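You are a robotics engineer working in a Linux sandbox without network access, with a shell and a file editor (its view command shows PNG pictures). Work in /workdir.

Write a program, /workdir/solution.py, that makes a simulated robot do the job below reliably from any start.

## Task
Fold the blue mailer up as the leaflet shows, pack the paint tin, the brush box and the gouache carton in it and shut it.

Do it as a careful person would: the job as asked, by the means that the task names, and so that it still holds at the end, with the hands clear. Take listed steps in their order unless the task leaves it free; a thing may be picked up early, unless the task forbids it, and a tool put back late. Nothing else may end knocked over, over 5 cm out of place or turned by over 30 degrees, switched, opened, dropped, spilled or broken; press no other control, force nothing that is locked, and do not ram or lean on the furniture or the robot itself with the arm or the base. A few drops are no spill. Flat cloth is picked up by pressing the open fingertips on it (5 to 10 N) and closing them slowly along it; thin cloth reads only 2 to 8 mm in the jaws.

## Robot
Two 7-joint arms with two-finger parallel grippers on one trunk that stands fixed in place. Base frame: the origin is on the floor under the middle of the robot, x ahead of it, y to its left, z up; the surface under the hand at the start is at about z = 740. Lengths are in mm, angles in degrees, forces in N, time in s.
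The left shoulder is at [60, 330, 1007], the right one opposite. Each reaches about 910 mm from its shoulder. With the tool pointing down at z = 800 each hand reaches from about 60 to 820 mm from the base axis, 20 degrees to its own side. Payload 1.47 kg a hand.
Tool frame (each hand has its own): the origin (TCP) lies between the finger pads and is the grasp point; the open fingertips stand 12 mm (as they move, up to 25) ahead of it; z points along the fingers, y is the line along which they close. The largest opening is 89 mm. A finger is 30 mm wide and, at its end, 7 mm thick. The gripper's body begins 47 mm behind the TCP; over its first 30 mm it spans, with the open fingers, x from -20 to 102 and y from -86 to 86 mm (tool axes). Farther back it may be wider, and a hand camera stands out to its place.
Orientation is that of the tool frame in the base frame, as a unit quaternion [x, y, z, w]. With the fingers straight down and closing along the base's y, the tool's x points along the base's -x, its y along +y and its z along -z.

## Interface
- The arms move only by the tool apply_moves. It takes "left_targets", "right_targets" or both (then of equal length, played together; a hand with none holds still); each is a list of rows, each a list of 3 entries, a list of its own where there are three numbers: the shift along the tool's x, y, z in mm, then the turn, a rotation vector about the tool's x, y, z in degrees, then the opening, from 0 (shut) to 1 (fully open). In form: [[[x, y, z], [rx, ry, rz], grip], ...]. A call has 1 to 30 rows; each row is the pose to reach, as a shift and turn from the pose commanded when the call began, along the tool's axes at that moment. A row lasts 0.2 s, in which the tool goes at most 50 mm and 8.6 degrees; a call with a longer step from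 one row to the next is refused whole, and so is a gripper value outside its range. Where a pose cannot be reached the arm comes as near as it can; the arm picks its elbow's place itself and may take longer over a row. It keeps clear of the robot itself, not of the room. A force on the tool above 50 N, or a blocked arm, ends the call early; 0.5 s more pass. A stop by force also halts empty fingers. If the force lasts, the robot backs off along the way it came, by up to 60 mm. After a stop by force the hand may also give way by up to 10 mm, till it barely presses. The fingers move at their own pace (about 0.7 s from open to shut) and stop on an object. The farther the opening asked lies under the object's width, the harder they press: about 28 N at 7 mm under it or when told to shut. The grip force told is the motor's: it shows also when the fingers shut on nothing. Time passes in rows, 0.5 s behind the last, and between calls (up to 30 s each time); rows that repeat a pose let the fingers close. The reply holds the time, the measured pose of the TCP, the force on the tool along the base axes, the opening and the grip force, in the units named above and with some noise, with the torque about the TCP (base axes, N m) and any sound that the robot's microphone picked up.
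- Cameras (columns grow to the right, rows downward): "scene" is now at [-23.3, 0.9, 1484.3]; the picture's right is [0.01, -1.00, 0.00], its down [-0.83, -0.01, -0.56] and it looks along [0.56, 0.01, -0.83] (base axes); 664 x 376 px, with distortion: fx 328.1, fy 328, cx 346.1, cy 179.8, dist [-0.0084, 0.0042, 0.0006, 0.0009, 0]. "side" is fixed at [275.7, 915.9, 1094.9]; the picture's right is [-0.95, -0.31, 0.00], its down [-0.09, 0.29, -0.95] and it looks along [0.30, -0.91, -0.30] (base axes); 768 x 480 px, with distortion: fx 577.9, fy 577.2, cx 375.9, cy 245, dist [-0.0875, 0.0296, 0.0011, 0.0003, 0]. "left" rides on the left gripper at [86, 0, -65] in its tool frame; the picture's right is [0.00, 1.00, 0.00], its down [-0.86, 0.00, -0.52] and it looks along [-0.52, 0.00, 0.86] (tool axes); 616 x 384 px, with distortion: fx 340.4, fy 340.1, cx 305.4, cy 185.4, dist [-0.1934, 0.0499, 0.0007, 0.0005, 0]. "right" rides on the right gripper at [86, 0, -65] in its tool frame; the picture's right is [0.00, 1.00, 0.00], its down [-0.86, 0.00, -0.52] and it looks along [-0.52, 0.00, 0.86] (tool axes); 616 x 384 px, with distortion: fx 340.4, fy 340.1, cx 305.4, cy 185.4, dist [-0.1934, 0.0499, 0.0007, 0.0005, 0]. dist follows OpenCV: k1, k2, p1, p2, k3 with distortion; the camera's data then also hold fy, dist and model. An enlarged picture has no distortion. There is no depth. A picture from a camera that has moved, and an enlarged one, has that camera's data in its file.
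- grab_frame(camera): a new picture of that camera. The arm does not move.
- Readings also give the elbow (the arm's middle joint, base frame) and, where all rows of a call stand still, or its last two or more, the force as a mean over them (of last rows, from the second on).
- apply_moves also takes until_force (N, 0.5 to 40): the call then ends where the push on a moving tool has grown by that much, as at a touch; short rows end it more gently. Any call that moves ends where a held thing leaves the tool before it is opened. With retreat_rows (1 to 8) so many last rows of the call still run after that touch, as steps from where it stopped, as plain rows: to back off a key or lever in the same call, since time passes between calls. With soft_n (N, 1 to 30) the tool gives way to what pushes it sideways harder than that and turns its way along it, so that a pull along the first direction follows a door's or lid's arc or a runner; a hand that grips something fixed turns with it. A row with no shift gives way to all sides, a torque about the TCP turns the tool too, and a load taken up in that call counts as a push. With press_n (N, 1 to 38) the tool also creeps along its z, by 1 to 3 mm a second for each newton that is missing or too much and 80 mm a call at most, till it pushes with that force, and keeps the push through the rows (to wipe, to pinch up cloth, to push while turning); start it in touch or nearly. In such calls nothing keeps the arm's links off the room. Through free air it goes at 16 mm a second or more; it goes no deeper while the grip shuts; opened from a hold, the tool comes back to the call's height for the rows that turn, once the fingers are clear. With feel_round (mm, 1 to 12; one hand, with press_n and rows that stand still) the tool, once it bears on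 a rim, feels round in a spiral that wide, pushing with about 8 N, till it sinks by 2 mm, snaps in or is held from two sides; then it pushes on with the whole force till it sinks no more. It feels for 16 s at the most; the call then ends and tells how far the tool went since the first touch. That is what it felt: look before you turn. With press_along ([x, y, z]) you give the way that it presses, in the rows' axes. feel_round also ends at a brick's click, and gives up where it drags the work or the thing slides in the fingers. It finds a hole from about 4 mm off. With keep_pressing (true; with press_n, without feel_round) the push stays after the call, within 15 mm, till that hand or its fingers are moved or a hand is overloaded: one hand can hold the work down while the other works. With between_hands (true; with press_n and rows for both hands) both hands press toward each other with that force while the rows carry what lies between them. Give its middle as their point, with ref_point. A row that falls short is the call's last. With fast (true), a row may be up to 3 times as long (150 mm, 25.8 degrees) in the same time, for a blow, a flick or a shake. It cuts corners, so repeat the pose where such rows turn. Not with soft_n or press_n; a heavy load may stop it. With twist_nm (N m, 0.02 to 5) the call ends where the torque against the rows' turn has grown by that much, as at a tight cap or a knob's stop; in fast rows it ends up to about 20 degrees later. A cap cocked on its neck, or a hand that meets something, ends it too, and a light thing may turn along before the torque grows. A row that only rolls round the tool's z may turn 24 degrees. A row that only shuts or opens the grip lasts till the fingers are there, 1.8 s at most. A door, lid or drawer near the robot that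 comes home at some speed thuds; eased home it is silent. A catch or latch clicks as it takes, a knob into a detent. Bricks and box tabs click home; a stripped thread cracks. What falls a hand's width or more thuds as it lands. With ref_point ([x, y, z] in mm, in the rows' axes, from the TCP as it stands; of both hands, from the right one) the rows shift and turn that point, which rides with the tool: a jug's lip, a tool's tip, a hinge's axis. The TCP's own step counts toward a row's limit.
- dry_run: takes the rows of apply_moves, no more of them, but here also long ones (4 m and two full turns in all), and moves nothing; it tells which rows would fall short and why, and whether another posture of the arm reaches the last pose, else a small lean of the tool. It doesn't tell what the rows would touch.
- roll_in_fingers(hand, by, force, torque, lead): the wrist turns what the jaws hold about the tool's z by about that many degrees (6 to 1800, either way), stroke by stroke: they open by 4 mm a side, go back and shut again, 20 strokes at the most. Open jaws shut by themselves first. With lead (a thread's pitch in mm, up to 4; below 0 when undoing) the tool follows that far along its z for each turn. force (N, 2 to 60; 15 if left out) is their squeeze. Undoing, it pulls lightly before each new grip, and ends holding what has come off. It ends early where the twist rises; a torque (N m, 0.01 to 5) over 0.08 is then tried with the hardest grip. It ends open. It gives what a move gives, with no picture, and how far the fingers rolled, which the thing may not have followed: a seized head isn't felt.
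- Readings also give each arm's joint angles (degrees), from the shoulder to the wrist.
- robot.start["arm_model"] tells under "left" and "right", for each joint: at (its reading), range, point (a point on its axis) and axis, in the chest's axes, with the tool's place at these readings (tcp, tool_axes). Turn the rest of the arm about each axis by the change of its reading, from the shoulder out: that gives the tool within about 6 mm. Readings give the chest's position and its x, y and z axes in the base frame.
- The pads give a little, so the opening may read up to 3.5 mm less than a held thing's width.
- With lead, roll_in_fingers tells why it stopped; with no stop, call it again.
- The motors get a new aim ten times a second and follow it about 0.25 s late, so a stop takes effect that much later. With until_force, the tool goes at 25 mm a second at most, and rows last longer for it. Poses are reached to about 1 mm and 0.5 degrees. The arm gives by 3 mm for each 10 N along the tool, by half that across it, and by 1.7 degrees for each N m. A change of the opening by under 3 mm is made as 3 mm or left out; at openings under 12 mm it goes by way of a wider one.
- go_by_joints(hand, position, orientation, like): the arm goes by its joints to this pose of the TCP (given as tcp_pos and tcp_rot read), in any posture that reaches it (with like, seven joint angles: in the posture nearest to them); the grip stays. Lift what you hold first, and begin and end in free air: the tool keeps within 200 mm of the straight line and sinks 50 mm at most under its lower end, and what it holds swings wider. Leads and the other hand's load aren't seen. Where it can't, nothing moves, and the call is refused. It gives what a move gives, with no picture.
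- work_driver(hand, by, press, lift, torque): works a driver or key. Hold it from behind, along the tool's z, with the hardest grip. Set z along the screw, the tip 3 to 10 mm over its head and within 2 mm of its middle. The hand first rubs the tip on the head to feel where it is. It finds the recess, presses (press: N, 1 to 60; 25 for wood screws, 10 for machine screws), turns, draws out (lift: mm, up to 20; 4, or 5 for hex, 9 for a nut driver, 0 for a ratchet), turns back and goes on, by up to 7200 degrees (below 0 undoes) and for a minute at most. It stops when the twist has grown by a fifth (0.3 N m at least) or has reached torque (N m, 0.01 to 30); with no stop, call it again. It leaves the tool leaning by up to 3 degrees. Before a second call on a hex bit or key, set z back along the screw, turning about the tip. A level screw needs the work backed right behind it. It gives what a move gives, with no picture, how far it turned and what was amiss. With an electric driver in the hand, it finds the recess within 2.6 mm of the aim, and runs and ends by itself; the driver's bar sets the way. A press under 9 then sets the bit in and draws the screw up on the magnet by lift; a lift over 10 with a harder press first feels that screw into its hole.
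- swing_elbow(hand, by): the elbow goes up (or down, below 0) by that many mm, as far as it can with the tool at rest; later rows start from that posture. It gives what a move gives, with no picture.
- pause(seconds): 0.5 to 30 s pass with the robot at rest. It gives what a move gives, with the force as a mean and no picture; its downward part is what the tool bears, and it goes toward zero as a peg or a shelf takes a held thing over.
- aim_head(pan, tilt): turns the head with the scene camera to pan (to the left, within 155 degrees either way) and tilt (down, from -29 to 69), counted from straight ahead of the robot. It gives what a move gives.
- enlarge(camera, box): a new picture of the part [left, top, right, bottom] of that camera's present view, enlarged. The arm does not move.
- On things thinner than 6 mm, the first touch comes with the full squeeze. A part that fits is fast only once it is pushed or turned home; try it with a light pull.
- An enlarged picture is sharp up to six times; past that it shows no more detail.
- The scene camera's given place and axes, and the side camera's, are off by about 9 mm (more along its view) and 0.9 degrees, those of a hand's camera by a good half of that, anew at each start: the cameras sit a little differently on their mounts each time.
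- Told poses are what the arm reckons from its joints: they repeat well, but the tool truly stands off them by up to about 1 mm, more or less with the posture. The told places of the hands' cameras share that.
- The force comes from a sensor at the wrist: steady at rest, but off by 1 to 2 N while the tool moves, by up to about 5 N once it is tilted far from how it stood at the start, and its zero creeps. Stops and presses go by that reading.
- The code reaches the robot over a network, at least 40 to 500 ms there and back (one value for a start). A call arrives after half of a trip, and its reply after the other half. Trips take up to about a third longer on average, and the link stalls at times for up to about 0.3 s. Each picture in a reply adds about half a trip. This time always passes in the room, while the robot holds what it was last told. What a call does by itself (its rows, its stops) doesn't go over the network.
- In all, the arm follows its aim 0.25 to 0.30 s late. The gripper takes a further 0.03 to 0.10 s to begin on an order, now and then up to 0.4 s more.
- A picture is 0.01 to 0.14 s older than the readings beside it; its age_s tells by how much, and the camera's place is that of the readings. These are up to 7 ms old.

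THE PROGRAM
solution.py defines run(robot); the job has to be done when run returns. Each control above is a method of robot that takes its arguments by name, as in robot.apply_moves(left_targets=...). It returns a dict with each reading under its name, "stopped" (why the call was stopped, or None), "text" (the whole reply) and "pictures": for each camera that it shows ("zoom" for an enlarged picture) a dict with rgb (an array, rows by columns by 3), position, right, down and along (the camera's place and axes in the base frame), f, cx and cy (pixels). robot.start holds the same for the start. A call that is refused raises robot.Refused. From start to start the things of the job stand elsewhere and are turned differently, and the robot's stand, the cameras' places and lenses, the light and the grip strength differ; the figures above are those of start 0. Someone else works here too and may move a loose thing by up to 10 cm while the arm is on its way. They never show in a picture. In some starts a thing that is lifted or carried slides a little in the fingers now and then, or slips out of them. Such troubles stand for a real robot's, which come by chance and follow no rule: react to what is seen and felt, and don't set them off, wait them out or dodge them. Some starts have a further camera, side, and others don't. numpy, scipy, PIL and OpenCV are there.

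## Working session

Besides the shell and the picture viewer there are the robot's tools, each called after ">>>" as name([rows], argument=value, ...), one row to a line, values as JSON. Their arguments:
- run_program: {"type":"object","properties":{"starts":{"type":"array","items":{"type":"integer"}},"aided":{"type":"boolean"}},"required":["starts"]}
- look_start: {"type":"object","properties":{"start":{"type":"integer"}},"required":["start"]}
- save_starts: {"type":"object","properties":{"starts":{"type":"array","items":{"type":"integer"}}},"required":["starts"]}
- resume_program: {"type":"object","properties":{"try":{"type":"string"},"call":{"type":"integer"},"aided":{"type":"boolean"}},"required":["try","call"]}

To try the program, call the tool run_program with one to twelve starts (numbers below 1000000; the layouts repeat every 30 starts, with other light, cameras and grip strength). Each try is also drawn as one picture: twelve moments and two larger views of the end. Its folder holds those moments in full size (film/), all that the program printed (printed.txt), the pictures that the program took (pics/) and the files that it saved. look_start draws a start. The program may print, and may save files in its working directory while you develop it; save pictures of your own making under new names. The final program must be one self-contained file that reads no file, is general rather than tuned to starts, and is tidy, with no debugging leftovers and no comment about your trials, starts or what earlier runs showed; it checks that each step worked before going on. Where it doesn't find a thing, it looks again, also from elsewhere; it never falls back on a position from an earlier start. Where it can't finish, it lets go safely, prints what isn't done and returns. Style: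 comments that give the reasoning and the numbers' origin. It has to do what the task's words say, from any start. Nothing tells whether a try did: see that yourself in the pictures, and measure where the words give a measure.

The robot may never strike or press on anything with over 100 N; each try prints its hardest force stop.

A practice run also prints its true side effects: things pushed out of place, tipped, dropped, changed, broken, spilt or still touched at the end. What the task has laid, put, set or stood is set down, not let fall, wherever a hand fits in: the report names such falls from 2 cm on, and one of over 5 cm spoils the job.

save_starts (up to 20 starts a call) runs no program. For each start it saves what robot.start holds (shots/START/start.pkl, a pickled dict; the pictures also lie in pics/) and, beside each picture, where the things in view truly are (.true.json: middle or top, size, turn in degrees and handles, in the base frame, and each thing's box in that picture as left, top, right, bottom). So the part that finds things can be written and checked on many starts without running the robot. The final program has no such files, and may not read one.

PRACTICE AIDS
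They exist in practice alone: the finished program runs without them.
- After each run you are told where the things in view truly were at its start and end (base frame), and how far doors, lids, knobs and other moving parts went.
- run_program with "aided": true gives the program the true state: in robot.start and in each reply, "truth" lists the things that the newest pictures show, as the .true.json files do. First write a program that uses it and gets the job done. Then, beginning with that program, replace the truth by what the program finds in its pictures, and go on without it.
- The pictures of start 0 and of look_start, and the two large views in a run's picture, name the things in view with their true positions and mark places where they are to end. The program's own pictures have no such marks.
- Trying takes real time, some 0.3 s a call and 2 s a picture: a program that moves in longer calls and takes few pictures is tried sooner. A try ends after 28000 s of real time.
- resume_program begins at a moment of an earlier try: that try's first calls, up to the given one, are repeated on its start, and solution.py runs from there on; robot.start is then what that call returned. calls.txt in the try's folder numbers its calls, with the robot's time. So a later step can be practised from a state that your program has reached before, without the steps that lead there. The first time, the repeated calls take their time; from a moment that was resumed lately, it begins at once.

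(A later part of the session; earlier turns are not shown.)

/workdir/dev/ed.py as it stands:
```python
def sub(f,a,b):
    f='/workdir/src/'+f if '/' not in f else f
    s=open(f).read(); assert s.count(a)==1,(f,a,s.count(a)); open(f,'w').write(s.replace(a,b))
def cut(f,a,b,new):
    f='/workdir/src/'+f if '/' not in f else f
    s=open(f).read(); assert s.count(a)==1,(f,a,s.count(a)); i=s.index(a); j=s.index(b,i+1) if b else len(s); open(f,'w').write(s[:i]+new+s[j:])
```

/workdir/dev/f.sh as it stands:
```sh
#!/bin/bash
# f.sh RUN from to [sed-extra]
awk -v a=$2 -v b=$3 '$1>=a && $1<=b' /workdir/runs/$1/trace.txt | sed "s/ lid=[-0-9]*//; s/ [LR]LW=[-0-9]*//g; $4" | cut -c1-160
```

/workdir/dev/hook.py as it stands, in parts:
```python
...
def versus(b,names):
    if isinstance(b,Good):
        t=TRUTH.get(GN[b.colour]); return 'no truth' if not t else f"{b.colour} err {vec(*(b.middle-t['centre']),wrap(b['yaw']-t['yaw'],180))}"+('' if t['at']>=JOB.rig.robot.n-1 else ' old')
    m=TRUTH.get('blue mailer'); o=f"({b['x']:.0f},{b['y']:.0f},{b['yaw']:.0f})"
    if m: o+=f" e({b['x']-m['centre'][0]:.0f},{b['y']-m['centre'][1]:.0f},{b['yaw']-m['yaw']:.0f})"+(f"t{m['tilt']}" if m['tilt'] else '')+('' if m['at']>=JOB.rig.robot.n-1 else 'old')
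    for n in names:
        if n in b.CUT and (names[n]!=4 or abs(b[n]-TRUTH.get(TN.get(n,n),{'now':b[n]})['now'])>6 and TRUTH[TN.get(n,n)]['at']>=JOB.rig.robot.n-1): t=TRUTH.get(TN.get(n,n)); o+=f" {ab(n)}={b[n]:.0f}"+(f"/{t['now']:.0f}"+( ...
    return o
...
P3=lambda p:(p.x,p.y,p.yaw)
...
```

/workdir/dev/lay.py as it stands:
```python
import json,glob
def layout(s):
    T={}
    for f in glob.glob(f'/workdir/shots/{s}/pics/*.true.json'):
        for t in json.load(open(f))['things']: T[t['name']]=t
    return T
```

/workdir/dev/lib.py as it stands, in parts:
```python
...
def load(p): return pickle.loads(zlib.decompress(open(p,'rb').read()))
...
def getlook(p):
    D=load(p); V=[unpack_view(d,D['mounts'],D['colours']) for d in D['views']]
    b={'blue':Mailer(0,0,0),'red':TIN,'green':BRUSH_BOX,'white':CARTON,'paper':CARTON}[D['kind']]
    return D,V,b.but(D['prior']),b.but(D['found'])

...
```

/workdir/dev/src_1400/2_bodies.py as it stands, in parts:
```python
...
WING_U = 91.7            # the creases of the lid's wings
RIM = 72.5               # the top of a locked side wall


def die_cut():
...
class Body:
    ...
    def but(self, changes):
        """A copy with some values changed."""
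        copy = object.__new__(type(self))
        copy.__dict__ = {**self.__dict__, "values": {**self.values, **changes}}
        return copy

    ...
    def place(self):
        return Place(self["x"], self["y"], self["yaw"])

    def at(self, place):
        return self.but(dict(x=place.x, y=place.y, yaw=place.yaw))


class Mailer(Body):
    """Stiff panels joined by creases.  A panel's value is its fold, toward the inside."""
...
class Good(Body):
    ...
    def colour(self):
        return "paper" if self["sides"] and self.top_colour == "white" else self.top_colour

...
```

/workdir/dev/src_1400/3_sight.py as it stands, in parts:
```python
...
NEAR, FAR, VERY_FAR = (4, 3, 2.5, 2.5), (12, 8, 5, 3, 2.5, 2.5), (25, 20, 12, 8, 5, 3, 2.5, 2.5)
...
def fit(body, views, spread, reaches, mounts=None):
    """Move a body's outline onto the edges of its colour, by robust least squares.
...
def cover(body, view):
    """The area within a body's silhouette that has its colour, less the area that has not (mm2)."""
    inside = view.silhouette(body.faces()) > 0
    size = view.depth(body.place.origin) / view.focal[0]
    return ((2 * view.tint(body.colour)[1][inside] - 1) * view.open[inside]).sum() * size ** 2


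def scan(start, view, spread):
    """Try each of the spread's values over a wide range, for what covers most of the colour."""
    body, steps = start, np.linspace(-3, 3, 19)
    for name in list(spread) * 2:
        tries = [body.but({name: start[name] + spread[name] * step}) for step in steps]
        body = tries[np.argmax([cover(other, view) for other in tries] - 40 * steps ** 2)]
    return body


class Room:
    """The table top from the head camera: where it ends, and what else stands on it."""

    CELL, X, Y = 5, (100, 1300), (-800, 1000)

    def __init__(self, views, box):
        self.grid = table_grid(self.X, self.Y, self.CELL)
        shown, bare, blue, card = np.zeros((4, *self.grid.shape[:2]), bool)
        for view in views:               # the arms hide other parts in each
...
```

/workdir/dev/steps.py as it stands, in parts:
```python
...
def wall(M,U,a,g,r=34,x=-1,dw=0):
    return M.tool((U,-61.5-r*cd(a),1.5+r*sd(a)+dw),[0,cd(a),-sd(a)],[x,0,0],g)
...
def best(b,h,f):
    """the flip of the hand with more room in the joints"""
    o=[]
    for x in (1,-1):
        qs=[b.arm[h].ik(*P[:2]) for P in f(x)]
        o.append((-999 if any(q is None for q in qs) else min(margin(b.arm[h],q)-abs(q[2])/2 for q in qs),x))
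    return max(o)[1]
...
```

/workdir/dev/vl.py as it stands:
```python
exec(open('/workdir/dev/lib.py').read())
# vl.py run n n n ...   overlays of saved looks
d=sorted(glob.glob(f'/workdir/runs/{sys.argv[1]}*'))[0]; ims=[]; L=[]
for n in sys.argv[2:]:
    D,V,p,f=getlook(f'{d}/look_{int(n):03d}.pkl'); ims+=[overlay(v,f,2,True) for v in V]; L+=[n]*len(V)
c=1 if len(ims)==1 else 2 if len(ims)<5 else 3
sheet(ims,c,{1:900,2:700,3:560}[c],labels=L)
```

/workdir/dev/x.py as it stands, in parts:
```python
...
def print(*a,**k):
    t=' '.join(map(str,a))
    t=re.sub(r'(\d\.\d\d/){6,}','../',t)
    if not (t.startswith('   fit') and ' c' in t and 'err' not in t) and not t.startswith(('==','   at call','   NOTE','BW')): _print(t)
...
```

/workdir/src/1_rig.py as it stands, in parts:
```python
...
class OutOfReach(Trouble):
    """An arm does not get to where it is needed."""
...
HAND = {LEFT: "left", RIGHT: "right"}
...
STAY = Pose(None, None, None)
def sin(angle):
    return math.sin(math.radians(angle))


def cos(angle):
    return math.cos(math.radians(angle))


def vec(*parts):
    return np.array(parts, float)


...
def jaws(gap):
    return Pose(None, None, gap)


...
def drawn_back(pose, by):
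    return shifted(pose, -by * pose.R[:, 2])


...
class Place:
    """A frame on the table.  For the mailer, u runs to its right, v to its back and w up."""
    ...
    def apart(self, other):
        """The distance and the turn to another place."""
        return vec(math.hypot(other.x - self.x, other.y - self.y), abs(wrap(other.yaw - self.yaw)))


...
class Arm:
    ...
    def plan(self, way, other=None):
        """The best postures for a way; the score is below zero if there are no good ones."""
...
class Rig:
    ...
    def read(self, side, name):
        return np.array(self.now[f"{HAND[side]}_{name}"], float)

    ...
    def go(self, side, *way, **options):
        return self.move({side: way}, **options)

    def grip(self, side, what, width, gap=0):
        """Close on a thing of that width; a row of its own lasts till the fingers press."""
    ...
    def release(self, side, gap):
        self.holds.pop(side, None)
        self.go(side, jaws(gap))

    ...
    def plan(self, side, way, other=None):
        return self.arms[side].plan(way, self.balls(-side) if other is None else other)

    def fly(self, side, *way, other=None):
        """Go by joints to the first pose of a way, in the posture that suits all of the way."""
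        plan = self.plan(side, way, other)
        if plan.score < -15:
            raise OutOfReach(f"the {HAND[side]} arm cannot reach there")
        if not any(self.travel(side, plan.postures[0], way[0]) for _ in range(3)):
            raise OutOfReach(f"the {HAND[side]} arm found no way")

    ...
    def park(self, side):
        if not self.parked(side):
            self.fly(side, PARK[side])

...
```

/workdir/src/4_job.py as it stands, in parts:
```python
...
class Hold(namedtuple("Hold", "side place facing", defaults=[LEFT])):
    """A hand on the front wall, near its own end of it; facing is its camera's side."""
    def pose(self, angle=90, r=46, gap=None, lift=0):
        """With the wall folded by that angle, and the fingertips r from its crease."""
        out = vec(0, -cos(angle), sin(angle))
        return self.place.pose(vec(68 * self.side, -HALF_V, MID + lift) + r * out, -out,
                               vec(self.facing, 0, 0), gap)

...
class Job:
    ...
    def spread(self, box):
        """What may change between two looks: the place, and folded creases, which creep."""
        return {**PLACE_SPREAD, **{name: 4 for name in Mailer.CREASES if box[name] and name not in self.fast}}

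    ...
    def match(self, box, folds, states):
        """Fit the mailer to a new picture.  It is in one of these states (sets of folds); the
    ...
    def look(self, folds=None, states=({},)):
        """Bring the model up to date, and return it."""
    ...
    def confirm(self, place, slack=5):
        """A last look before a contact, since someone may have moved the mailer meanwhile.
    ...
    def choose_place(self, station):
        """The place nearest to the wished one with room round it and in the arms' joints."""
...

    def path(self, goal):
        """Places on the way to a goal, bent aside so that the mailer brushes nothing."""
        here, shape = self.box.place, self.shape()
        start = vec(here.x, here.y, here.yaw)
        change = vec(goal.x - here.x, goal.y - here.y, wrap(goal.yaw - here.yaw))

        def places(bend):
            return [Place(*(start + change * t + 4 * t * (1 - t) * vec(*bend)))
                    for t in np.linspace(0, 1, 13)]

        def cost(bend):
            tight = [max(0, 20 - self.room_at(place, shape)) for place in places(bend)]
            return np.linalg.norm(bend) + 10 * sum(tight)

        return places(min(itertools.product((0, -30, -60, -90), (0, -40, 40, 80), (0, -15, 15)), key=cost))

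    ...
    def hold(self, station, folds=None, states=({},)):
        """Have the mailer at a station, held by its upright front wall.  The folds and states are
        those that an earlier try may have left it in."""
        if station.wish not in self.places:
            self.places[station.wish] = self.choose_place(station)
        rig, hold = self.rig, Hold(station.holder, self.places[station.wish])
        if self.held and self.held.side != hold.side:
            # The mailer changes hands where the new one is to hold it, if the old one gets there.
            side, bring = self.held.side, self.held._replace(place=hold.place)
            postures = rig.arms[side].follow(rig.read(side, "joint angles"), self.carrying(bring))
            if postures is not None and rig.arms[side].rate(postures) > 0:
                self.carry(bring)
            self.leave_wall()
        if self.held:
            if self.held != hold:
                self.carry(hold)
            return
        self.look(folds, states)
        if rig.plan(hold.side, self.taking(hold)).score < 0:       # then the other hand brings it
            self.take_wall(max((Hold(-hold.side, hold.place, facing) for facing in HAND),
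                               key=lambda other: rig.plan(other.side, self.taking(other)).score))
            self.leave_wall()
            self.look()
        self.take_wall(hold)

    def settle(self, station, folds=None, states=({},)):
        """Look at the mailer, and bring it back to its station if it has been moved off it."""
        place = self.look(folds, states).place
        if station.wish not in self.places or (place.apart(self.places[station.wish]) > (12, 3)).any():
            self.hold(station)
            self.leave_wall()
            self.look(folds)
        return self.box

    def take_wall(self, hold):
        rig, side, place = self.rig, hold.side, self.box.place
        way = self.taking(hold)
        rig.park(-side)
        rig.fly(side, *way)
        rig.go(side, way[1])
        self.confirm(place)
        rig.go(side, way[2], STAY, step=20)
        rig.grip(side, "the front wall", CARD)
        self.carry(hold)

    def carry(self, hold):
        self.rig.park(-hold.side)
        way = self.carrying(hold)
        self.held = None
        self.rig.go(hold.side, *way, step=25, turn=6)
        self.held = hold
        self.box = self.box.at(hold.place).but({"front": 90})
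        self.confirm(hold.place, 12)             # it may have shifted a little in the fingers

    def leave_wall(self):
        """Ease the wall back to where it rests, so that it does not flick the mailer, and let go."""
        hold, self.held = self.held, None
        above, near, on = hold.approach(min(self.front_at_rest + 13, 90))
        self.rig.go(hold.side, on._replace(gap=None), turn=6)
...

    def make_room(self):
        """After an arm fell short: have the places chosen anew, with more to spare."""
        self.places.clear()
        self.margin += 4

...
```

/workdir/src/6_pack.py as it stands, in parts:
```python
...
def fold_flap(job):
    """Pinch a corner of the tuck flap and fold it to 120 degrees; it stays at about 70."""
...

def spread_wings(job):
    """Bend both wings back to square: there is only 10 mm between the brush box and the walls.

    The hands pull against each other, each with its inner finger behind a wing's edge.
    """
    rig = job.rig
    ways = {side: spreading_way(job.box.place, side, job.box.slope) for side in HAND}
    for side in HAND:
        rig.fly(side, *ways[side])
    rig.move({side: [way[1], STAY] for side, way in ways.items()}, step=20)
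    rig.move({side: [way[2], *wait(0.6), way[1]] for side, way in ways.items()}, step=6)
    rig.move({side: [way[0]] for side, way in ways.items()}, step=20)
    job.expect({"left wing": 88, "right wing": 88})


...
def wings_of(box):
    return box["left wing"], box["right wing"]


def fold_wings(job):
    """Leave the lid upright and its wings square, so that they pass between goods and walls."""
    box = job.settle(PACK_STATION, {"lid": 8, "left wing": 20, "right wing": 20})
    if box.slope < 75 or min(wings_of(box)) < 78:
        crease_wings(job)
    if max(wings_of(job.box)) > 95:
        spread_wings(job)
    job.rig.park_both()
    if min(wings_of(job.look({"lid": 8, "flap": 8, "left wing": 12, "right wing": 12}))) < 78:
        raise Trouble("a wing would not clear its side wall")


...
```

View /workdir/runs/104_start83/film.png

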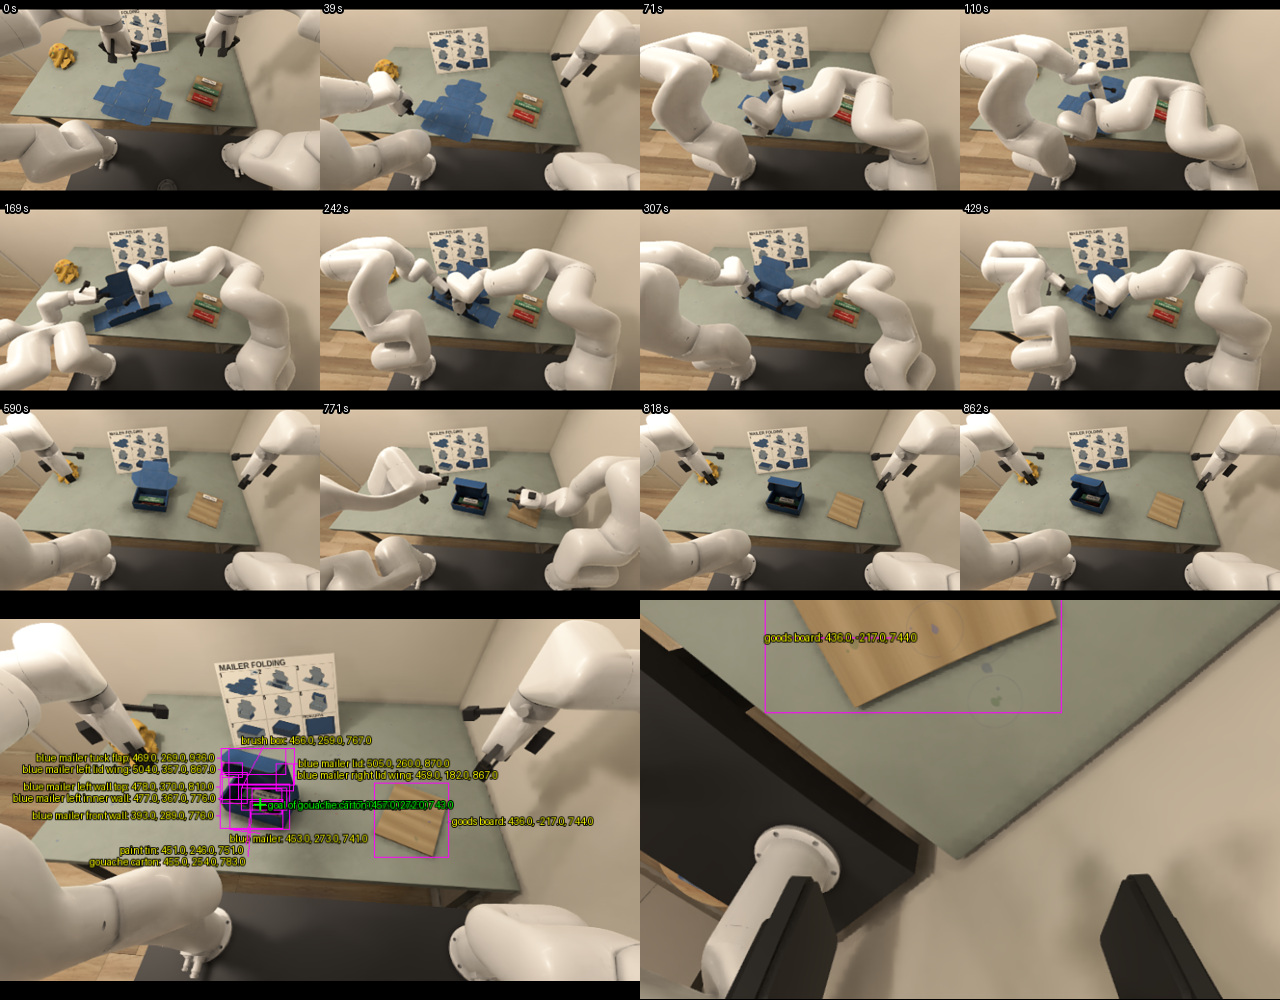

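```bash
cd /workdir; export OMP_NUM_THREADS=1; python3 dev/vl.py 104_start83 361 374; cat > /tmp/a87.py <<'E'
exec(open('/workdir/dev/lib.py').read())
import re
for f in ['/workdir/runs/104_start83/look_361.pkl','/workdir/runs/104_start83/look_374.pkl','/workdir/runs/103_start87/look_352.pkl']:
    D,V,prior,found=getlook(f)
    for w in ('left wing','right wing'):
        c0=cover(found.but({w:88}),V[0])
        print(f[-22:],w,round(found[w]),[(a,round(cover(found.but({w:a}),V[0])-c0)) for a in (0,20,40,50,60,70,75,80,85,95,105)])
E
python3 /tmp/a87.py; grep -h -B1 "== 13" runs/098_start*/log.txt runs/103_start*/log.txt | grep -o "LW.*"
```

```text
4_start83/look_361.pkl left wing 88 [(0, -2085), (20, -2211), (40, -1925), (50, -1646), (60, -1291), (70, -878), (75, -661), (80, -410), (85, -155), (95, -158), (105, -612)]
4_start83/look_361.pkl right wing 73 [(0, -3100), (20, -2568), (40, -1669), (50, -1104), (60, -447), (70, 15), (75, 91), (80, 3), (85, 2), (95, 7), (105, 11)]
4_start83/look_374.pkl left wing 89 [(0, -1949), (20, -2071), (40, -1794), (50, -1557), (60, -1224), (70, -842), (75, -632), (80, -393), (85, -168), (95, -95), (105, -558)]
4_start83/look_374.pkl right wing 68 [(0, -3032), (20, -2390), (40, -1397), (50, -774), (60, -167), (70, 1), (75, -4), (80, -2), (85, -3), (95, 2), (105, 22)]
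3_start87/look_352.pkl left wing 89 [(0, -2303), (20, -2434), (40, -2161), (50, -1850), (60, -1444), (70, -985), (75, -724), (80, -449), (85, -174), (95, -144), (105, -618)]
3_start87/look_352.pkl right wing 81 [(0, -3277), (20, -2871), (40, -2045), (50, -1518), (60, -907), (70, -264), (75, -53), (80, 83), (85, 0), (95, 4), (105, 14)]
LW=90/90 RW=80/86
LW=90/90 RW=79/86
LW=89/88 RW=80/88
LW=90/90 RW=79/85
LW=89/89 RW=80/86
LW=89/89 RW=80/86
LW=89/88 RW=79/88
LW=92/91 RW=80/84
LW=90/90 RW=79/86
LW=88/87 RW=79/89
LW=89/89 RW=81/86
LW=89/88 RW=81/87
LW=89/88 RW=80/86
LW=88/87 RW=80/88
LW=90/89 RW=79/88
LW=89/88 RW=81/86
LW=90/90 RW=80/86
LW=90/90 RW=79/85
LW=88/87 RW=80/88
LW=89/88 RW=81/89
```

View /workdir/view/m.png

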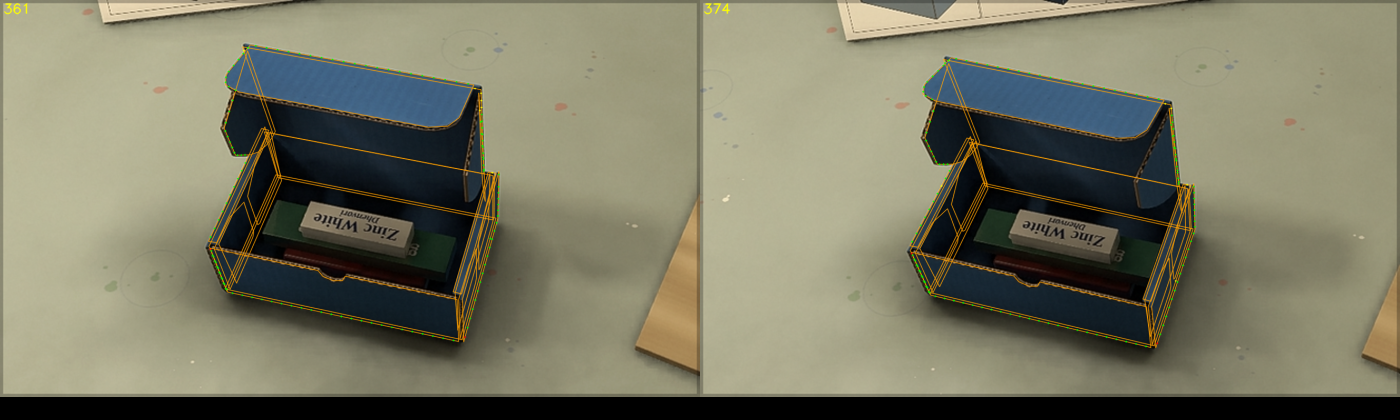

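```bash
cd /workdir; export OMP_NUM_THREADS=1; cat > /tmp/a88.py <<'E'
exec(open('/workdir/dev/lib.py').read())
TN={'front':'front wall','back':'back wall','flap':'tuck flap','left wing':'left lid wing','right wing':'right lid wing'}
ab=lambda n:''.join(w[0] for w in n.split()).upper() if ' ' in n else n
def scan2(start, view, spread, floor):
    body, steps = start, np.linspace(-3, 3, 19)
    for name in list(spread) * 2:
        tries = [body.but({name: start[name] + spread[name] * step}) for step in steps]
        body = tries[np.argmax([cover(other, view) for other in tries] - 40 * steps ** 2 - floor*(np.abs(spread[name]*steps)>7))]
    return body
runs=sorted(glob.glob('/workdir/runs/103_start*'))[int(sys.argv[1])::2][:4]+['/workdir/runs/104_start83'][:int(sys.argv[1])]
for r in runs:
    for f in sorted(glob.glob(r+'/look_*.pkl')):
        D=load(f)
        if D['kind']!='blue' or len(D['views'])>1: continue
        sp=D['spread']; folds={k:v for k,v in sp.items() if k in Mailer.CREASES and v!=4}
        if not (sp.get('right wing') in (12,) or 35 in folds.values() or sp.get('front')==20 or sp.get('flap')==15): continue
        D,V,prior,found=getlook(f); start=prior.but({k:D['expected'][k] for k in folds})
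        o=[]
        for floor in (0,200):
            g=scan2(start,V[0],folds,floor)
            fits=[fit(g,V,sp,rr) for rr in (NEAR,FAR)]
            b=max(fits,key=lambda x:cover(x.body,V[0])*(1+x.support/5)).body; o.append(b)
        print(f[-22:-4],' '.join(f"{ab(k)}: {start[k]:.0f}> {o[0][k]:.0f},{o[1][k]:.0f} /{D['truth'].get(TN.get(k,k),{'now':np.nan})['now']:.0f}" for k in folds),flush=True)
E
python3 /tmp/a88.py 0 > /tmp/o0.txt & python3 /tmp/a88.py 1 > /tmp/o1.txt; wait; cat /tmp/o0.txt /tmp/o1.txt | cut -c1-170
```

```text
3_start80/look_018 front: 0> 2,2 /0
3_start80/look_051 front: 58> 59,59 /58
3_start80/look_129 LFE: 80> 80,80 /82 LBE: 80> 80,80 /82
3_start80/look_156 RFE: 80> 80,80 /80 RBE: 80> 97,83 /80
3_start80/look_322 lid: -57> -56,-56 /-56 flap: 69> 68,68 /69
3_start80/look_367 lid: 9> 4,4 /6 flap: 68> 70,70 /69 LW: 88> 88,88 /87 RW: 88> 79,88 /89
3_start82/look_018 front: 0> 1,1 /0
3_start82/look_056 front: 58> 59,59 /58
3_start82/look_101 LFE: 80> 80,80 /80 LBE: 80> 92,85 /82
3_start82/look_128 RFE: 80> 80,80 /80 RBE: 80> 106,81 /83
3_start82/look_299 lid: -56> -56,-56 /-56 flap: 69> 70,70 /70
3_start82/look_344 lid: 9> 4,3 /5 flap: 69> 69,69 /70 LW: 88> 89,89 /88 RW: 88> 81,88 /87
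3_start84/look_019 front: 0> 1,1 /0
3_start84/look_065 front: 58> 66,66 /58
3_start84/look_110 LFE: 80> 80,80 /82 LBE: 80> 80,80 /80
3_start84/look_137 RFE: 80> 80,80 /82 RBE: 80> 111,83 /80
3_start84/look_313 lid: -56> -57,-57 /-56 flap: 69> 69,69 /70
3_start84/look_358 lid: 9> 4,4 /5 flap: 69> 69,69 /70 LW: 88> 89,89 /88 RW: 88> 80,88 /86
3_start86/look_018 front: 0> 1,1 /0
3_start86/look_062 front: 58> 58,58 /57
3_start86/look_107 LFE: 80> 80,80 /81 LBE: 80> 80,80 /80
3_start86/look_134 RFE: 80> 80,80 /81 RBE: 80> 108,82 /81
3_start86/look_301 lid: -56> -56,-56 /-56 flap: 69> 68,68 /69
3_start86/look_347 lid: 9> 3,3 /5 flap: 68> 68,68 /69 LW: 88> 90,90 /89 RW: 88> 79,88 /88
3_start81/look_018 front: 0> 1,1 /0
3_start81/look_053 front: 58> 60,60 /59
3_start81/look_098 LFE: 80> 80,80 /82 LBE: 80> 80,80 /81
3_start81/look_125 RFE: 80> 80,80 /82 RBE: 80> 112,84 /81
3_start81/look_293 lid: -56> -57,-57 /-56 flap: 69> 69,69 /70
3_start81/look_339 lid: 9> 4,3 /5 flap: 69> 68,68 /70 LW: 88> 89,90 /89 RW: 88> 81,88 /86
3_start83/look_019 front: 0> 1,1 /0
3_start83/look_065 front: 58> 60,60 /59
3_start83/look_110 LFE: 80> 80,80 /80 LBE: 80> 80,80 /79
3_start83/look_137 RFE: 80> 80,80 /81 RBE: 80> 108,82 /83
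3_start83/look_303 lid: -57> -56,-56 /-56 flap: 69> 69,69 /69
3_start85/look_019 front: 0> 1,1 /0
3_start85/look_053 front: 58> 58,58 /57
3_start85/look_098 LFE: 80> 80,80 /80 LBE: 80> 80,80 /80
3_start85/look_125 RFE: 80> 80,80 /82 RBE: 80> 96,83 /81
3_start85/look_301 lid: -56> -56,-56 /-56 flap: 69> 69,69 /70
3_start85/look_346 lid: 9> 4,4 /5 flap: 69> 69,69 /70 LW: 88> 88,88 /87 RW: 88> 80,92 /88
3_start87/look_019 front: 0> 1,1 /0
3_start87/look_054 front: 58> 60,60 /59
3_start87/look_099 LFE: 80> 80,80 /78 LBE: 80> 80,80 /80
3_start87/look_126 RFE: 80> 80,80 /79 RBE: 80> 55,83 /82
3_start87/look_305 lid: -56> -57,-57 /-56 flap: 69> 69,69 /70
3_start87/look_353 lid: 4> 4,4 /5 flap: 69> 69,69 /70 LW: 89> 89,89 /88 RW: 81> 81,81 /86
4_start83/look_315 lid: -56> -55,-55 /-56 flap: 69> 67,67 /69
4_start83/look_361 lid: 9> 3,4 /5 flap: 67> 69,69 /69 LW: 88> 88,88 /87 RW: 88> 73,88 /88
```

```bash
cd /workdir; export OMP_NUM_THREADS=1; cat > /tmp/e6.py <<'E'
exec(open('/workdir/dev/ed.py').read())
cut('3_sight.py','def scan(start','class Room:','''def scan(start, view, spread):
    """Try each of the spread's values over a wide range, for what covers most of the colour.

    A panel that is hidden or seen edge on can always pick up 100 mm2 or so of stray colour, so a
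    large change has to gain twice that.
    """
    body, steps = start, np.linspace(-3, 3, 19)
    for name in list(spread) * 2:
        tries = [body.but({name: start[name] + spread[name] * step}) for step in steps]
        price = 40 * steps ** 2 + 200 * (np.abs(spread[name] * steps) > 7)
        body = tries[np.argmax([cover(other, view) for other in tries] - price)]
    return body


''')
sub('4_job.py','''        if station.wish not in self.places:
            self.places[station.wish] = self.choose_place(station)
        rig, hold = self.rig, Hold(station.holder, self.places[station.wish])
''','''        rig, hold = self.rig, Hold(station.holder, self.place_for(station))
''')
sub('4_job.py','''    def path(self, goal):''','''    def place_for(self, station):
        if station.wish not in self.places:
            self.places[station.wish] = self.choose_place(station)
        return self.places[station.wish]

    def path(self, goal):''')
cut('4_job.py','    def settle(self','    def take_wall','')
sub('4_job.py','''    def make_room(self):''','''    def settle(self, station, folds=None, states=({},)):
        """Look at the finished tray, and slide it back to its station if it is off it."""
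        box, goal = self.look(folds, states), self.place_for(station)
        if (box.place.apart(goal) > (12, 3)).any() and box.slope < 110:       # else the lid is in the way
            self.slide(goal)
            self.look(folds)
        return self.box

    def slide(self, goal):
        """Slide the tray by a side wall.  The hand leans to the front, clear of an upright lid."""
        rig, start = self.rig, self.box.place

        def on_wall(place, side, w, gap=None):
            return place.pose((99 * side, -24, w), vec(0, sin(30), -cos(30)), vec(0, -1, 0), gap)

        path = self.path(goal)
        ways = {side: [drawn_back(on_wall(start, side, 52, 36), back) for back in (110, 50, 0)]
                + [on_wall(place, side, 54) for place in path] + [on_wall(goal, side, 52)] for side in HAND}
        side = max(ways, key=lambda side: rig.plan(side, ways[side]).score)
        way = ways[side]
        rig.go(side, jaws(36))
        rig.fly(side, *way)
        rig.go(side, way[1])
        self.confirm(start)
        rig.go(side, way[2], STAY, step=20)
        rig.grip(side, "the side wall", SIDE_WALL, 3)
        rig.go(side, *way[3:], STAY, step=20, turn=5)
        self.box = self.box.at(goal)
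        rig.release(side, 36)
        rig.go(side, drawn_back(rig.told[side], 110))
        rig.park(side)

    def make_room(self):''')
sub('2_bodies.py','''RIM = 72.5               # the top of a locked side wall
''','''RIM = 72.5               # the top of a locked side wall
SIDE_WALL = 9.5          # and its thickness
''')
sub('6_pack.py','''    if max(wings_of(job.box)) > 95:
        spread_wings(job)
''','''    spread_wings(job)
''')
E
python3 /tmp/e6.py; sed -n '/^def spread_wings/,/^def crease/p;/^def fold_wings/,/^def shut/p' src/6_pack.py
cat > dev/xr.py <<'E'
VERB=0
def _flap(job):
    if job.failures==0: raise OutOfReach("injected")
    fold_flap(job); print('places',[P3(p) for p in job.places.values()])
def _away(job):
    job.slide(Place(500,215,-80)); job.look(); print('moved',versus(job.box,{}))
STEPS=list(STEPS); STEPS[12]=(STEPS[12][0],_flap); STEPS.insert(14,('away',_away))
E
dev/mk.sh dev dev/xr.py runs/103_start83/state_12.pkl
```

```text
def spread_wings(job):
    """Bend both wings back to square: there is only 10 mm between the brush box and the walls.

    The hands pull against each other, each with its inner finger behind a wing's edge.
    """
    rig = job.rig
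    ways = {side: spreading_way(job.box.place, side, job.box.slope) for side in HAND}
    for side in HAND:
        rig.fly(side, *ways[side])
    rig.move({side: [way[1], STAY] for side, way in ways.items()}, step=20)
    rig.move({side: [way[2], *wait(0.6), way[1]] for side, way in ways.items()}, step=6)
    rig.move({side: [way[0]] for side, way in ways.items()}, step=20)
    job.expect({"left wing": 88, "right wing": 88})


def crease_wings(job):
def fold_wings(job):
    """Leave the lid upright and its wings square, so that they pass between goods and walls."""
    box = job.settle(PACK_STATION, {"lid": 8, "left wing": 20, "right wing": 20})
    if box.slope < 75 or min(wings_of(box)) < 78:
        crease_wings(job)
    spread_wings(job)
    job.rig.park_both()
    if min(wings_of(job.look({"lid": 8, "flap": 8, "left wing": 12, "right wing": 12}))) < 78:
        raise Trouble("a wing would not clear its side wall")


def shut_lid(job):resume at call 289
```

>>> resume_program(try="103_start83", call=289, aided=true)

```text
start 83: the program ran to its end; ended at 898 s after 115 calls; force stops 0; side effects: none; picture: runs/105_start83/film.png
truly, at the start (base frame, mm): blue mailer middle [345.0, 241.0, 741.0], turned -103.0 degrees; paint tin middle [371.0, -191.0, 757.0], turned 69.0 degrees; blue mailer inside top [349.0, 240.0, 743.0], turned -103.0 degrees; brush box middle [443.0, -220.0, 757.0], turned 69.0 degrees; gouache carton middle [506.0, -244.0, 757.0], turned 69.0 degrees; blue mailer back wall middle [439.0, 219.0, 741.0], turned to -0.0 degrees (shut 90.0, open 0.0); blue mailer right back ear middle [408.0, 95.0, 741.0], turned to 0.0 degrees (shut 90.0, open 0.0); blue mailer lid middle [531.0, 197.0, 741.0], turned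 to 0.0 degrees (shut 90.0, open 0.0); goods board middle [436.0, -217.0, 744.0], turned 69.0 degrees; blue mailer left back ear middle [467.0, 343.0, 741.0], turned to 0.0 degrees (shut 90.0, open 0.0); blue mailer right outer wall middle [313.0, 107.0, 741.0], turned to 0.0 degrees (shut 90.0, open 0.0); blue mailer left outer wall middle [377.0, 376.0, 741.0], turned to 0.0 degrees (shut 90.0, open 0.0); blue mailer front wall middle [252.0, 264.0, 741.0], turned to 0.0 degrees (shut 90.0, open 0.0); blue mailer right lid wing middle [504.0, 82.0, 741.0], turned to 0.0 degrees (shut 90.0, open 0.0); blue mailer left lid wing middle [558.0, 312.0, 741.0], turned to 0.0 degrees (shut 90.0, open 0.0); blue mailer right wall top middle [305.0, 70.0, 741.0], turned to 0.0 degrees (shut 90.0, open 0.0)
truly, at the end (base frame, mm): blue mailer middle [437.0, 141.0, 741.0], turned -101.0 degrees; brush box middle [437.0, 142.0, 767.0], turned 79.0 degrees; gouache carton middle [437.0, 143.0, 783.0], turned 79.0 degrees; goods board middle [436.0, -217.0, 744.0], turned 69.0 degrees; blue mailer left wall top middle [457.0, 240.0, 810.0], turned to 93.1 degrees (shut 90.0, open 0.0); blue mailer left front ear middle [423.0, 246.0, 775.0], turned to 89.5 degrees (shut 90.0, open 0.0); blue mailer left outer wall middle [457.0, 243.0, 776.0], turned to 89.6 degrees (shut 90.0, open 0.0); blue mailer left lid wing middle [456.0, 232.0, 782.0], turned to 89.2 degrees (shut 90.0, open 0.0); blue mailer left inner wall middle [456.0, 236.0, 776.0], turned to 86.3 degrees (shut 90.0, open 0.0); blue mailer lid middle [438.0, 141.0, 808.0], turned to 91.1 degrees (shut 90.0, open 0.0); blue mailer front wall middle [377.0, 153.0, 776.0], turned to 89.3 degrees (shut 90.0, open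 0.0); blue mailer tuck flap middle [380.0, 153.0, 775.0], turned to 88.5 degrees (shut 90.0, open 0.0); blue mailer right wall top middle [418.0, 43.0, 811.0], turned to 86.4 degrees (shut 90.0, open 0.0); blue mailer right outer wall middle [418.0, 40.0, 776.0], turned to 89.6 degrees (shut 90.0, open 0.0)
truly, parts that move: blue mailer back wall turns from 90 (shut) to 0 (open) degrees: -0 at the start, -0 to 91.1 on the way, 91.1 at the end; blue mailer right back ear turns from 90 (shut) to 0 (open) degrees: 0 at the start, 0 to 0 on the way, 0 at the end; blue mailer lid turns from 90 (shut) to 0 (open) degrees: 0 at the start, -62.2 to 91.1 on the way, 91.1 at the end; blue mailer left back ear turns from 90 (shut) to 0 (open) degrees: 0 at the start, 0 to 0 on the way, 0 at the end; blue mailer right outer wall turns from 90 (shut) to 0 (open) degrees: 0 at the start, 0 to 89.9 on the way, 89.6 at the end; blue mailer left outer wall turns from 90 (shut) to 0 (open) degrees: 0 at the start, 0 to 89.6 on the way, 89.6 at the end; blue mailer front wall turns from 90 (shut) to 0 (open) degrees: 0 at the start, 0 to 89.8 on the way, 89.3 at the end; blue mailer right lid wing turns from 90 (shut) to 0 (open) degrees: 0 at the start, 0 to 172 on the way, 89.2 at the end
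   at call 289 BW=89 FW=90 LBE=90 LFE=90 LIW=86 LLW=-2 LOW=90 LWT=93 RBE=90 RFE=90 RIW=90 ROW=90 RWT=89 lid=-56
Trouble in folding the tuck flap: injected.
places [(440.0, 140.0, -100.0)]
moved (500,216,-80) e(-0,-0,-0)
The mailer is folded, packed and shut.
BW=91 FW=89 LBE=90 LFE=90 LIW=86 LLW=89 LOW=90 LWT=93 RBE=90 RFE=90 RIW=93 RLW=89 ROW=90 RWT=86 TF=88 lid=91
```

```bash
cd /workdir; export OMP_NUM_THREADS=1; dev/f.sh 105_start83 356 385 | cut -c1-150; echo; echo back; grep -h -B1 "== 2 " runs/098_start*/log.txt runs/103_start*/log.txt | grep -o "s0.*" | cut -c1-90; echo lid;  grep -h -B1 "== 14 " runs/098_start*/log.txt runs/103_start*/log.txt | grep -o "s0.*" | cut -c1-70 | awk '{printf "%s %s | ", $1, $NF}'; echo; echo supports; cat runs/098_start*/log.txt runs/103_start*/log.txt | grep "^   fit [0-9]* s[01]" | awk '{print $2,$3,$4}' | awk '{s=substr($2,2); if(s<0.72) print}' | wc -l
```

```text
356 go_by 789s |l -97,-50,285 F-1,-1,0 g45 |r 97,-50,173 F0,1,1 g46 | BW=90 FW=90 LWT=93 RFE=90 RIW=92 ROW=90 RWT=88 TF=69 @0,1,1 0
357 go_by 792s |r 97,-50,173 F0,1,1 g46 | BW=90 FW=90 LWT=93 RFE=90 RIW=92 ROW=90 RWT=88 TF=69 @0,1,1 0
358 go_by 795s |r 97,-50,285 F1,1,1 g46 | BW=90 FW=90 LWT=93 RFE=90 RIW=92 ROW=90 RWT=88 TF=69 @0,1,1 0
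359 go_by 797s | FW=90 LIW=86 LOW=90 LWT=93 ROW=90 RWT=88 TF=69 @0,1,1 0
361 apply 799s | FW=90 LIW=86 LOW=90 LWT=93 ROW=90 RWT=88 TF=69 @0,-0,1 -0
362 go_by 802s |r 99,-80,147 F-0,0,1 g36 | BW=90 FW=90 LWT=93 RFE=90 RIW=92 ROW=90 RWT=88 TF=69 @0,-0,1 -0
363 apply 803s |r 99,-49,96 F1,1,0 g36 | BW=90 FW=90 LWT=93 RFE=90 RIW=92 ROW=90 RWT=88 TF=69 @0,-0,1 -0
365 apply 805s |r 98,-24,52 F0,1,1 g36 | BW=90 FW=90 LIW=86 LOW=90 LWT=93 RIW=92 ROW=90 RWT=88 TF=69 @-1,0,1 -0
366 apply 807s |r 98,-23,52 F1,1,1 g10 | BW=90 FW=90 LIW=86 LOW=90 LWT=93 RIW=92 ROW=90 RWT=88 TF=69 @-2,-0,1 -0
367 apply 811s |r 16,57,52 F-0,0,1 g10 | BW=90 FW=90 LIW=86 LOW=90 LWT=93 RIW=92 ROW=90 RWT=88 TF=69 @-86,45,2 20
368 apply 813s |r 99,-24,52 F1,1,1 g36 | BW=90 FW=90 LIW=86 LOW=90 LWT=93 RIW=92 ROW=90 RWT=87 TF=69 @-1,0,1 0
369 apply 814s |r 99,-79,147 F1,0,1 g36 | BW=90 FW=90 LIW=86 LWT=93 RIW=92 ROW=90 RWT=87 TF=69 @-1,0,1 0
370 go_by 817s | BW=90 FW=90 LIW=86 LOW=90 LWT=93 TF=69 @-1,0,1 0
373 apply 820s | BW=90 FW=90 LIW=86 LOW=90 LWT=93 TF=69 @-0,0,1 0
374 go_by 823s |r 99,-79,147 F1,1,1 g36 | BW=90 FW=90 LWT=93 RFE=90 RIW=92 ROW=90 RWT=87 TF=69 @-0,0,1 0
375 apply 825s |r 99,-48,96 F1,1,1 g36 | BW=90 FW=90 LWT=93 RFE=90 RIW=92 ROW=90 RWT=87 TF=69 @-0,0,1 0
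377 apply 827s |r 99,-24,52 F1,0,0 g36 | BW=90 FW=90 LIW=86 LWT=93 RFE=90 RIW=92 ROW=90 RWT=87 TF=69 @-0,0,1 0
378 apply 829s |r 99,-24,52 F1,0,0 g10 | BW=90 FW=90 LIW=86 LWT=93 RFE=90 RIW=93 ROW=90 RWT=88 TF=69 @-0,0,1 0
379 apply 832s |r 149,-128,52 F2,0,2 g10 | BW=90 FW=90 LIW=86 LWT=93 RFE=90 RIW=93 ROW=90 RWT=88 TF=69 @63,-71,1 -20
380 apply 834s |r 99,-24,52 F1,1,1 g36 | BW=90 FW=90 LIW=86 LWT=93 RFE=90 RIW=93 ROW=90 RWT=86 TF=69 @-1,1,1 0
381 apply 835s |r 99,-79,148 F0,1,1 g36 | BW=90 FW=90 LWT=93 RFE=90 RIW=93 ROW=90 RWT=86 TF=69 @-1,1,1 0
382 go_by 838s | FW=90 LIW=86 LOW=90 LWT=93 ROW=90 RWT=86 TF=69 @-1,1,1 0
384 apply 840s | FW=90 LIW=86 LOW=90 LWT=93 ROW=90 RWT=86 TF=69 @0,-0,1 0
385 go_by 844s |l -234,-15,145 F-1,-0,-0 g0 | BW=90 FW=90 LIW=86 LOW=90 LWT=93 RWT=86 TF=69 @0,-0,1 0

back
s0.87 c670 (451,245,-66) e(0,0,-0)t1 back=88/86 lid=-16/-11 LW=-11/-2 RBE=-26/-19
s0.84 c691 (451,247,-66) e(1,-0,-1)t1 back=87/86 lid=-16/-13 LW=-3/-2
s0.98 c677 (454,245,-66) e(2,-0,0) back=89/87 lid=-17/-14 LW=-2/-0
s0.87 c622 (454,243,-66) e(2,-0,-0)t1 back=81/84 lid=-4/-7 LW=2/-1 RBE=-5/-11
s0.89 c664 (422,245,-66) e(3,-2,-1)t1 back=85/87 lid=-15/-17 LW=4/-2
s0.89 c627 (392,274,-66) e(3,-0,-1)t1 back=87/86 lid=-16/-13 LW=-2/-2
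s0.88 c663 (455,242,-66) e(3,-1,-0)t1 back=87/88 lid=-16/-16 LW=0/-2
s0.87 c643 (441,244,-66) e(5,-2,0)t1 back=83/84 lid=-6/-7 LBE=-7/-13 LW=-0/-2 RBE=-5/-13
s0.93 c663 (452,245,-66) e(1,-2,-0) back=88/89 lid=-16/-16 LW=1/-1
s0.81 c706 (467,251,-66) e(1,6,-1)t1 back=83/85 lid=-15/-13 LW=1/-1
s0.92 c687 (451,244,-66) e(1,-2,0)t1 back=85/88 lid=-17/-21? LW=8/0
s0.99 c657 (421,244,-65) e(-0,-1,1) back=87/88 lid=-15/-18 LW=3/-0
s0.88 c680 (469,243,-65) e(4,-2,1) back=87/87 lid=-15/-15 LW=0/-0
s0.83 c628 (410,242,-66) e(2,-1,-0)t1 back=86/87 lid=-16/-16 LW=-0/-2
s0.94 c670 (451,246,-66) e(-0,1,0) back=89/86 lid=-16/-11 LW=-5/-1 RBE=-26/-19
s0.99 c667 (453,244,-66) e(1,1,0) back=88/87 lid=-16/-14 LW=-2/-1
s0.89 c670 (451,242,-65) e(1,-2,-0)t1 back=86/86 lid=-15/-15 LW=-0/-2
s0.90 c678 (454,243,-66) e(4,-1,0)t1 back=82/83 lid=-7/-7 LW=-0/-2
s0.88 c661 (453,245,-66) e(2,-0,-0)t1 back=89/87 lid=-17/-13 LW=-4/-1
s0.95 c659 (451,247,-65) e(2,-1,-0)t1 back=86/85 lid=-15/-12 LW=-2/-2
s0.90 c680 (454,246,-66) e(2,1,0) back=87/88 lid=-16/-17 LW=3/-1
s0.85 c647 (422,274,-66) e(1,-1,0) back=87/89 lid=-16/-18 LBE=-27/-34 LW=3/-1 RBE=-26/-34
lid
s0.97 lid=94/91 | s0.97 lid=97/91 | s0.95 lid=97/91 | s0.96 lid=90/91 | s0.97 lid=94/91 | s0.95 lid=97/91 | s0.97 lid=100/91 | s0.98 lid=94/91 | s0.98 lid=93/91 | s0.97 lid=93/91 | s0.97 lid=97/91 | s0.96 lid=94/91 | s0.97 lid=104/91 | s0.97 lid=97/91 | s0.96 lid=93/91 | s0.97 lid=94/91 | s0.96 lid=97/91 | s0.96 lid=97/91 | s0.96 lid=94/91 | s0.97 lid=107/91 | 
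supports
45
```

```bash
cd /workdir; export OMP_NUM_THREADS=1; cat > /tmp/a89.py <<'E'
exec(open('/workdir/dev/lib.py').read())
import re,collections
for r in sorted(glob.glob('/workdir/runs/098_start*')+glob.glob('/workdir/runs/103_start*')):
    L=open(r+'/log.txt').read().splitlines(); best=collections.OrderedDict(); step=0; goods=[]
    for l in L:
        if l.startswith('=='): step=int(l.split()[1])+1
        m=re.match(r'   fit (\d+) s(\S+) c(\S+)',l)
        if m: k=(step,int(m[1])); best[k]=max(best.get(k,(-999,0)),(float(m[3])*(1+float(m[2])/5),float(m[2])))
        m=re.match(r'   fit (\d+) (scene|right) (\S+) (\w+) err (\[.*\])',l)
        if m:
            s=float(m[3].split('/')[-1])
            if s<0.75: goods.append(f'{m[1]}{m[2][0]}{m[4][0]}:{s}')
    print(r[-11:],[f'{k[0]}@{k[1]}:{v[1]}' for k,v in best.items() if v[1]<0.76],goods)
E
python3 /tmp/a89.py | tr -d "'"; for k in 9 10 11; do grep -h -B1 "== $k " runs/098_start*/log.txt runs/103_start*/log.txt | grep -o "err \[[^]]*\]" | tr -d 'er[]' | awk '{printf "(%s %s %s) ", $1,$2,$4}'; echo; done
```

```text
098_start50 [] []
098_start58 [0@5:0.74] []
098_start72 [0@6:0.46] []
098_start73 [0@5:0.4, 5@160:0.73, 5@164:0.66] []
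098_start74 [0@5:0.32, 2@56:0.69] []
098_start75 [] []
098_start76 [0@5:0.69] []
098_start77 [0@6:0.33] []
098_start78 [0@6:0.38] []
098_start79 [0@5:0.32, 4@102:0.75, 4@110:0.71, 4@114:0.72, 4@127:0.73, 6@162:0.75, 6@202:0.59, 6@204:0.61, 6@205:0.68, 6@208:0.74, 6@212:0.58, 7@245:0.71, 8@246:0.74] []
103_start80 [2@93:0.71] []
103_start81 [0@5:0.37] []
103_start82 [0@5:0.56] []
103_start83 [1@29:0.12] []
103_start84 [0@6:0.4, 1@29:0.07] []
103_start85 [0@6:0.41, 2@57:0.69] []
103_start86 [0@5:0.4] []
103_start87 [] []
103_start88 [] []
103_start89 [0@5:0.59] []
103_start90 [0@6:0.33] []
103_start91 [2@62:0.74] [226rr:0.07]
(0.3 0.5 0.7) (-0.5 1.1 0.6) (0.9 0.9 0.3) (1.3 0.7 0.4) (0.1 -0.6 0.2) (1.7 -0.3 0.7) (1.2 0.6 -0.4) (1.6 -1. 0.1) (0.1 0.2 -0.1) (0.2 0.8 -0.4) (0.3 -0.5 0.4) (0.7 -0.6 0.5) (-0.4 0.7 0.2) (0.8 1.2 0.6) (1.6 0.6 0.1) (0.1 0.9 0.4) (0.8 0.9 0.1) (1.3 1.2 0.4) (1.2 1.5 0.4) (0.1 1.4 -0.1) (-0.5 1.1 0.1) 
(-0.4 -0.5 0.6) (-0.1 0.6 0.1) (0.2 -0.3 0.3) (0.8 0.7 0.5) (-0.7 -1.3 -0.2) (1.3 -0.4 -0.1) (0.7 0.1 0.3) (0.3 -1. -0.2) (-0.4 -0.2 -0.2) (-0.4 0.5 -0.6) (0.3 -0.2 0.2) (0.6 -1.1 -0.3) (-1.4 -0.4 -0.1) (-0.5 0.9 -0.) (0.1 0.4 -0.4) (-0.3 0.8 0.2) (-0. -0. -0.) (0.1 0.8 0.7) (-0.2 0.7 0.3) (0.1 0.4 0.2) (-1.5 0.1 -0.) 
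(-0.5 -0.8 0.8) (-0.3 -0. 0.1) (-0.7 -0.4 0.4) (0.8 0.5 0.2) (-0.2 -1.4 0.2) (1.5 -0.5 0.5) (0.6 0.1 0.4) (0.3 -1.5 0.3) (-1.1 0.3 -0.3) (-0.3 0.4 -0.2) (-0.1 -0.5 0.7) (0.8 -0.7 0.2) (-1.5 0.1 0.2) (-0.4 1. 0.1) (0.2 0.4 -0.1) (-0.1 0.4 0.1) (0.1 0.1 0.1) (0.5 0.7 0.4) (0.1 1.2 0.6) (-0.7 0.9 0.1) (-0.8 0.2 0.4) 
```

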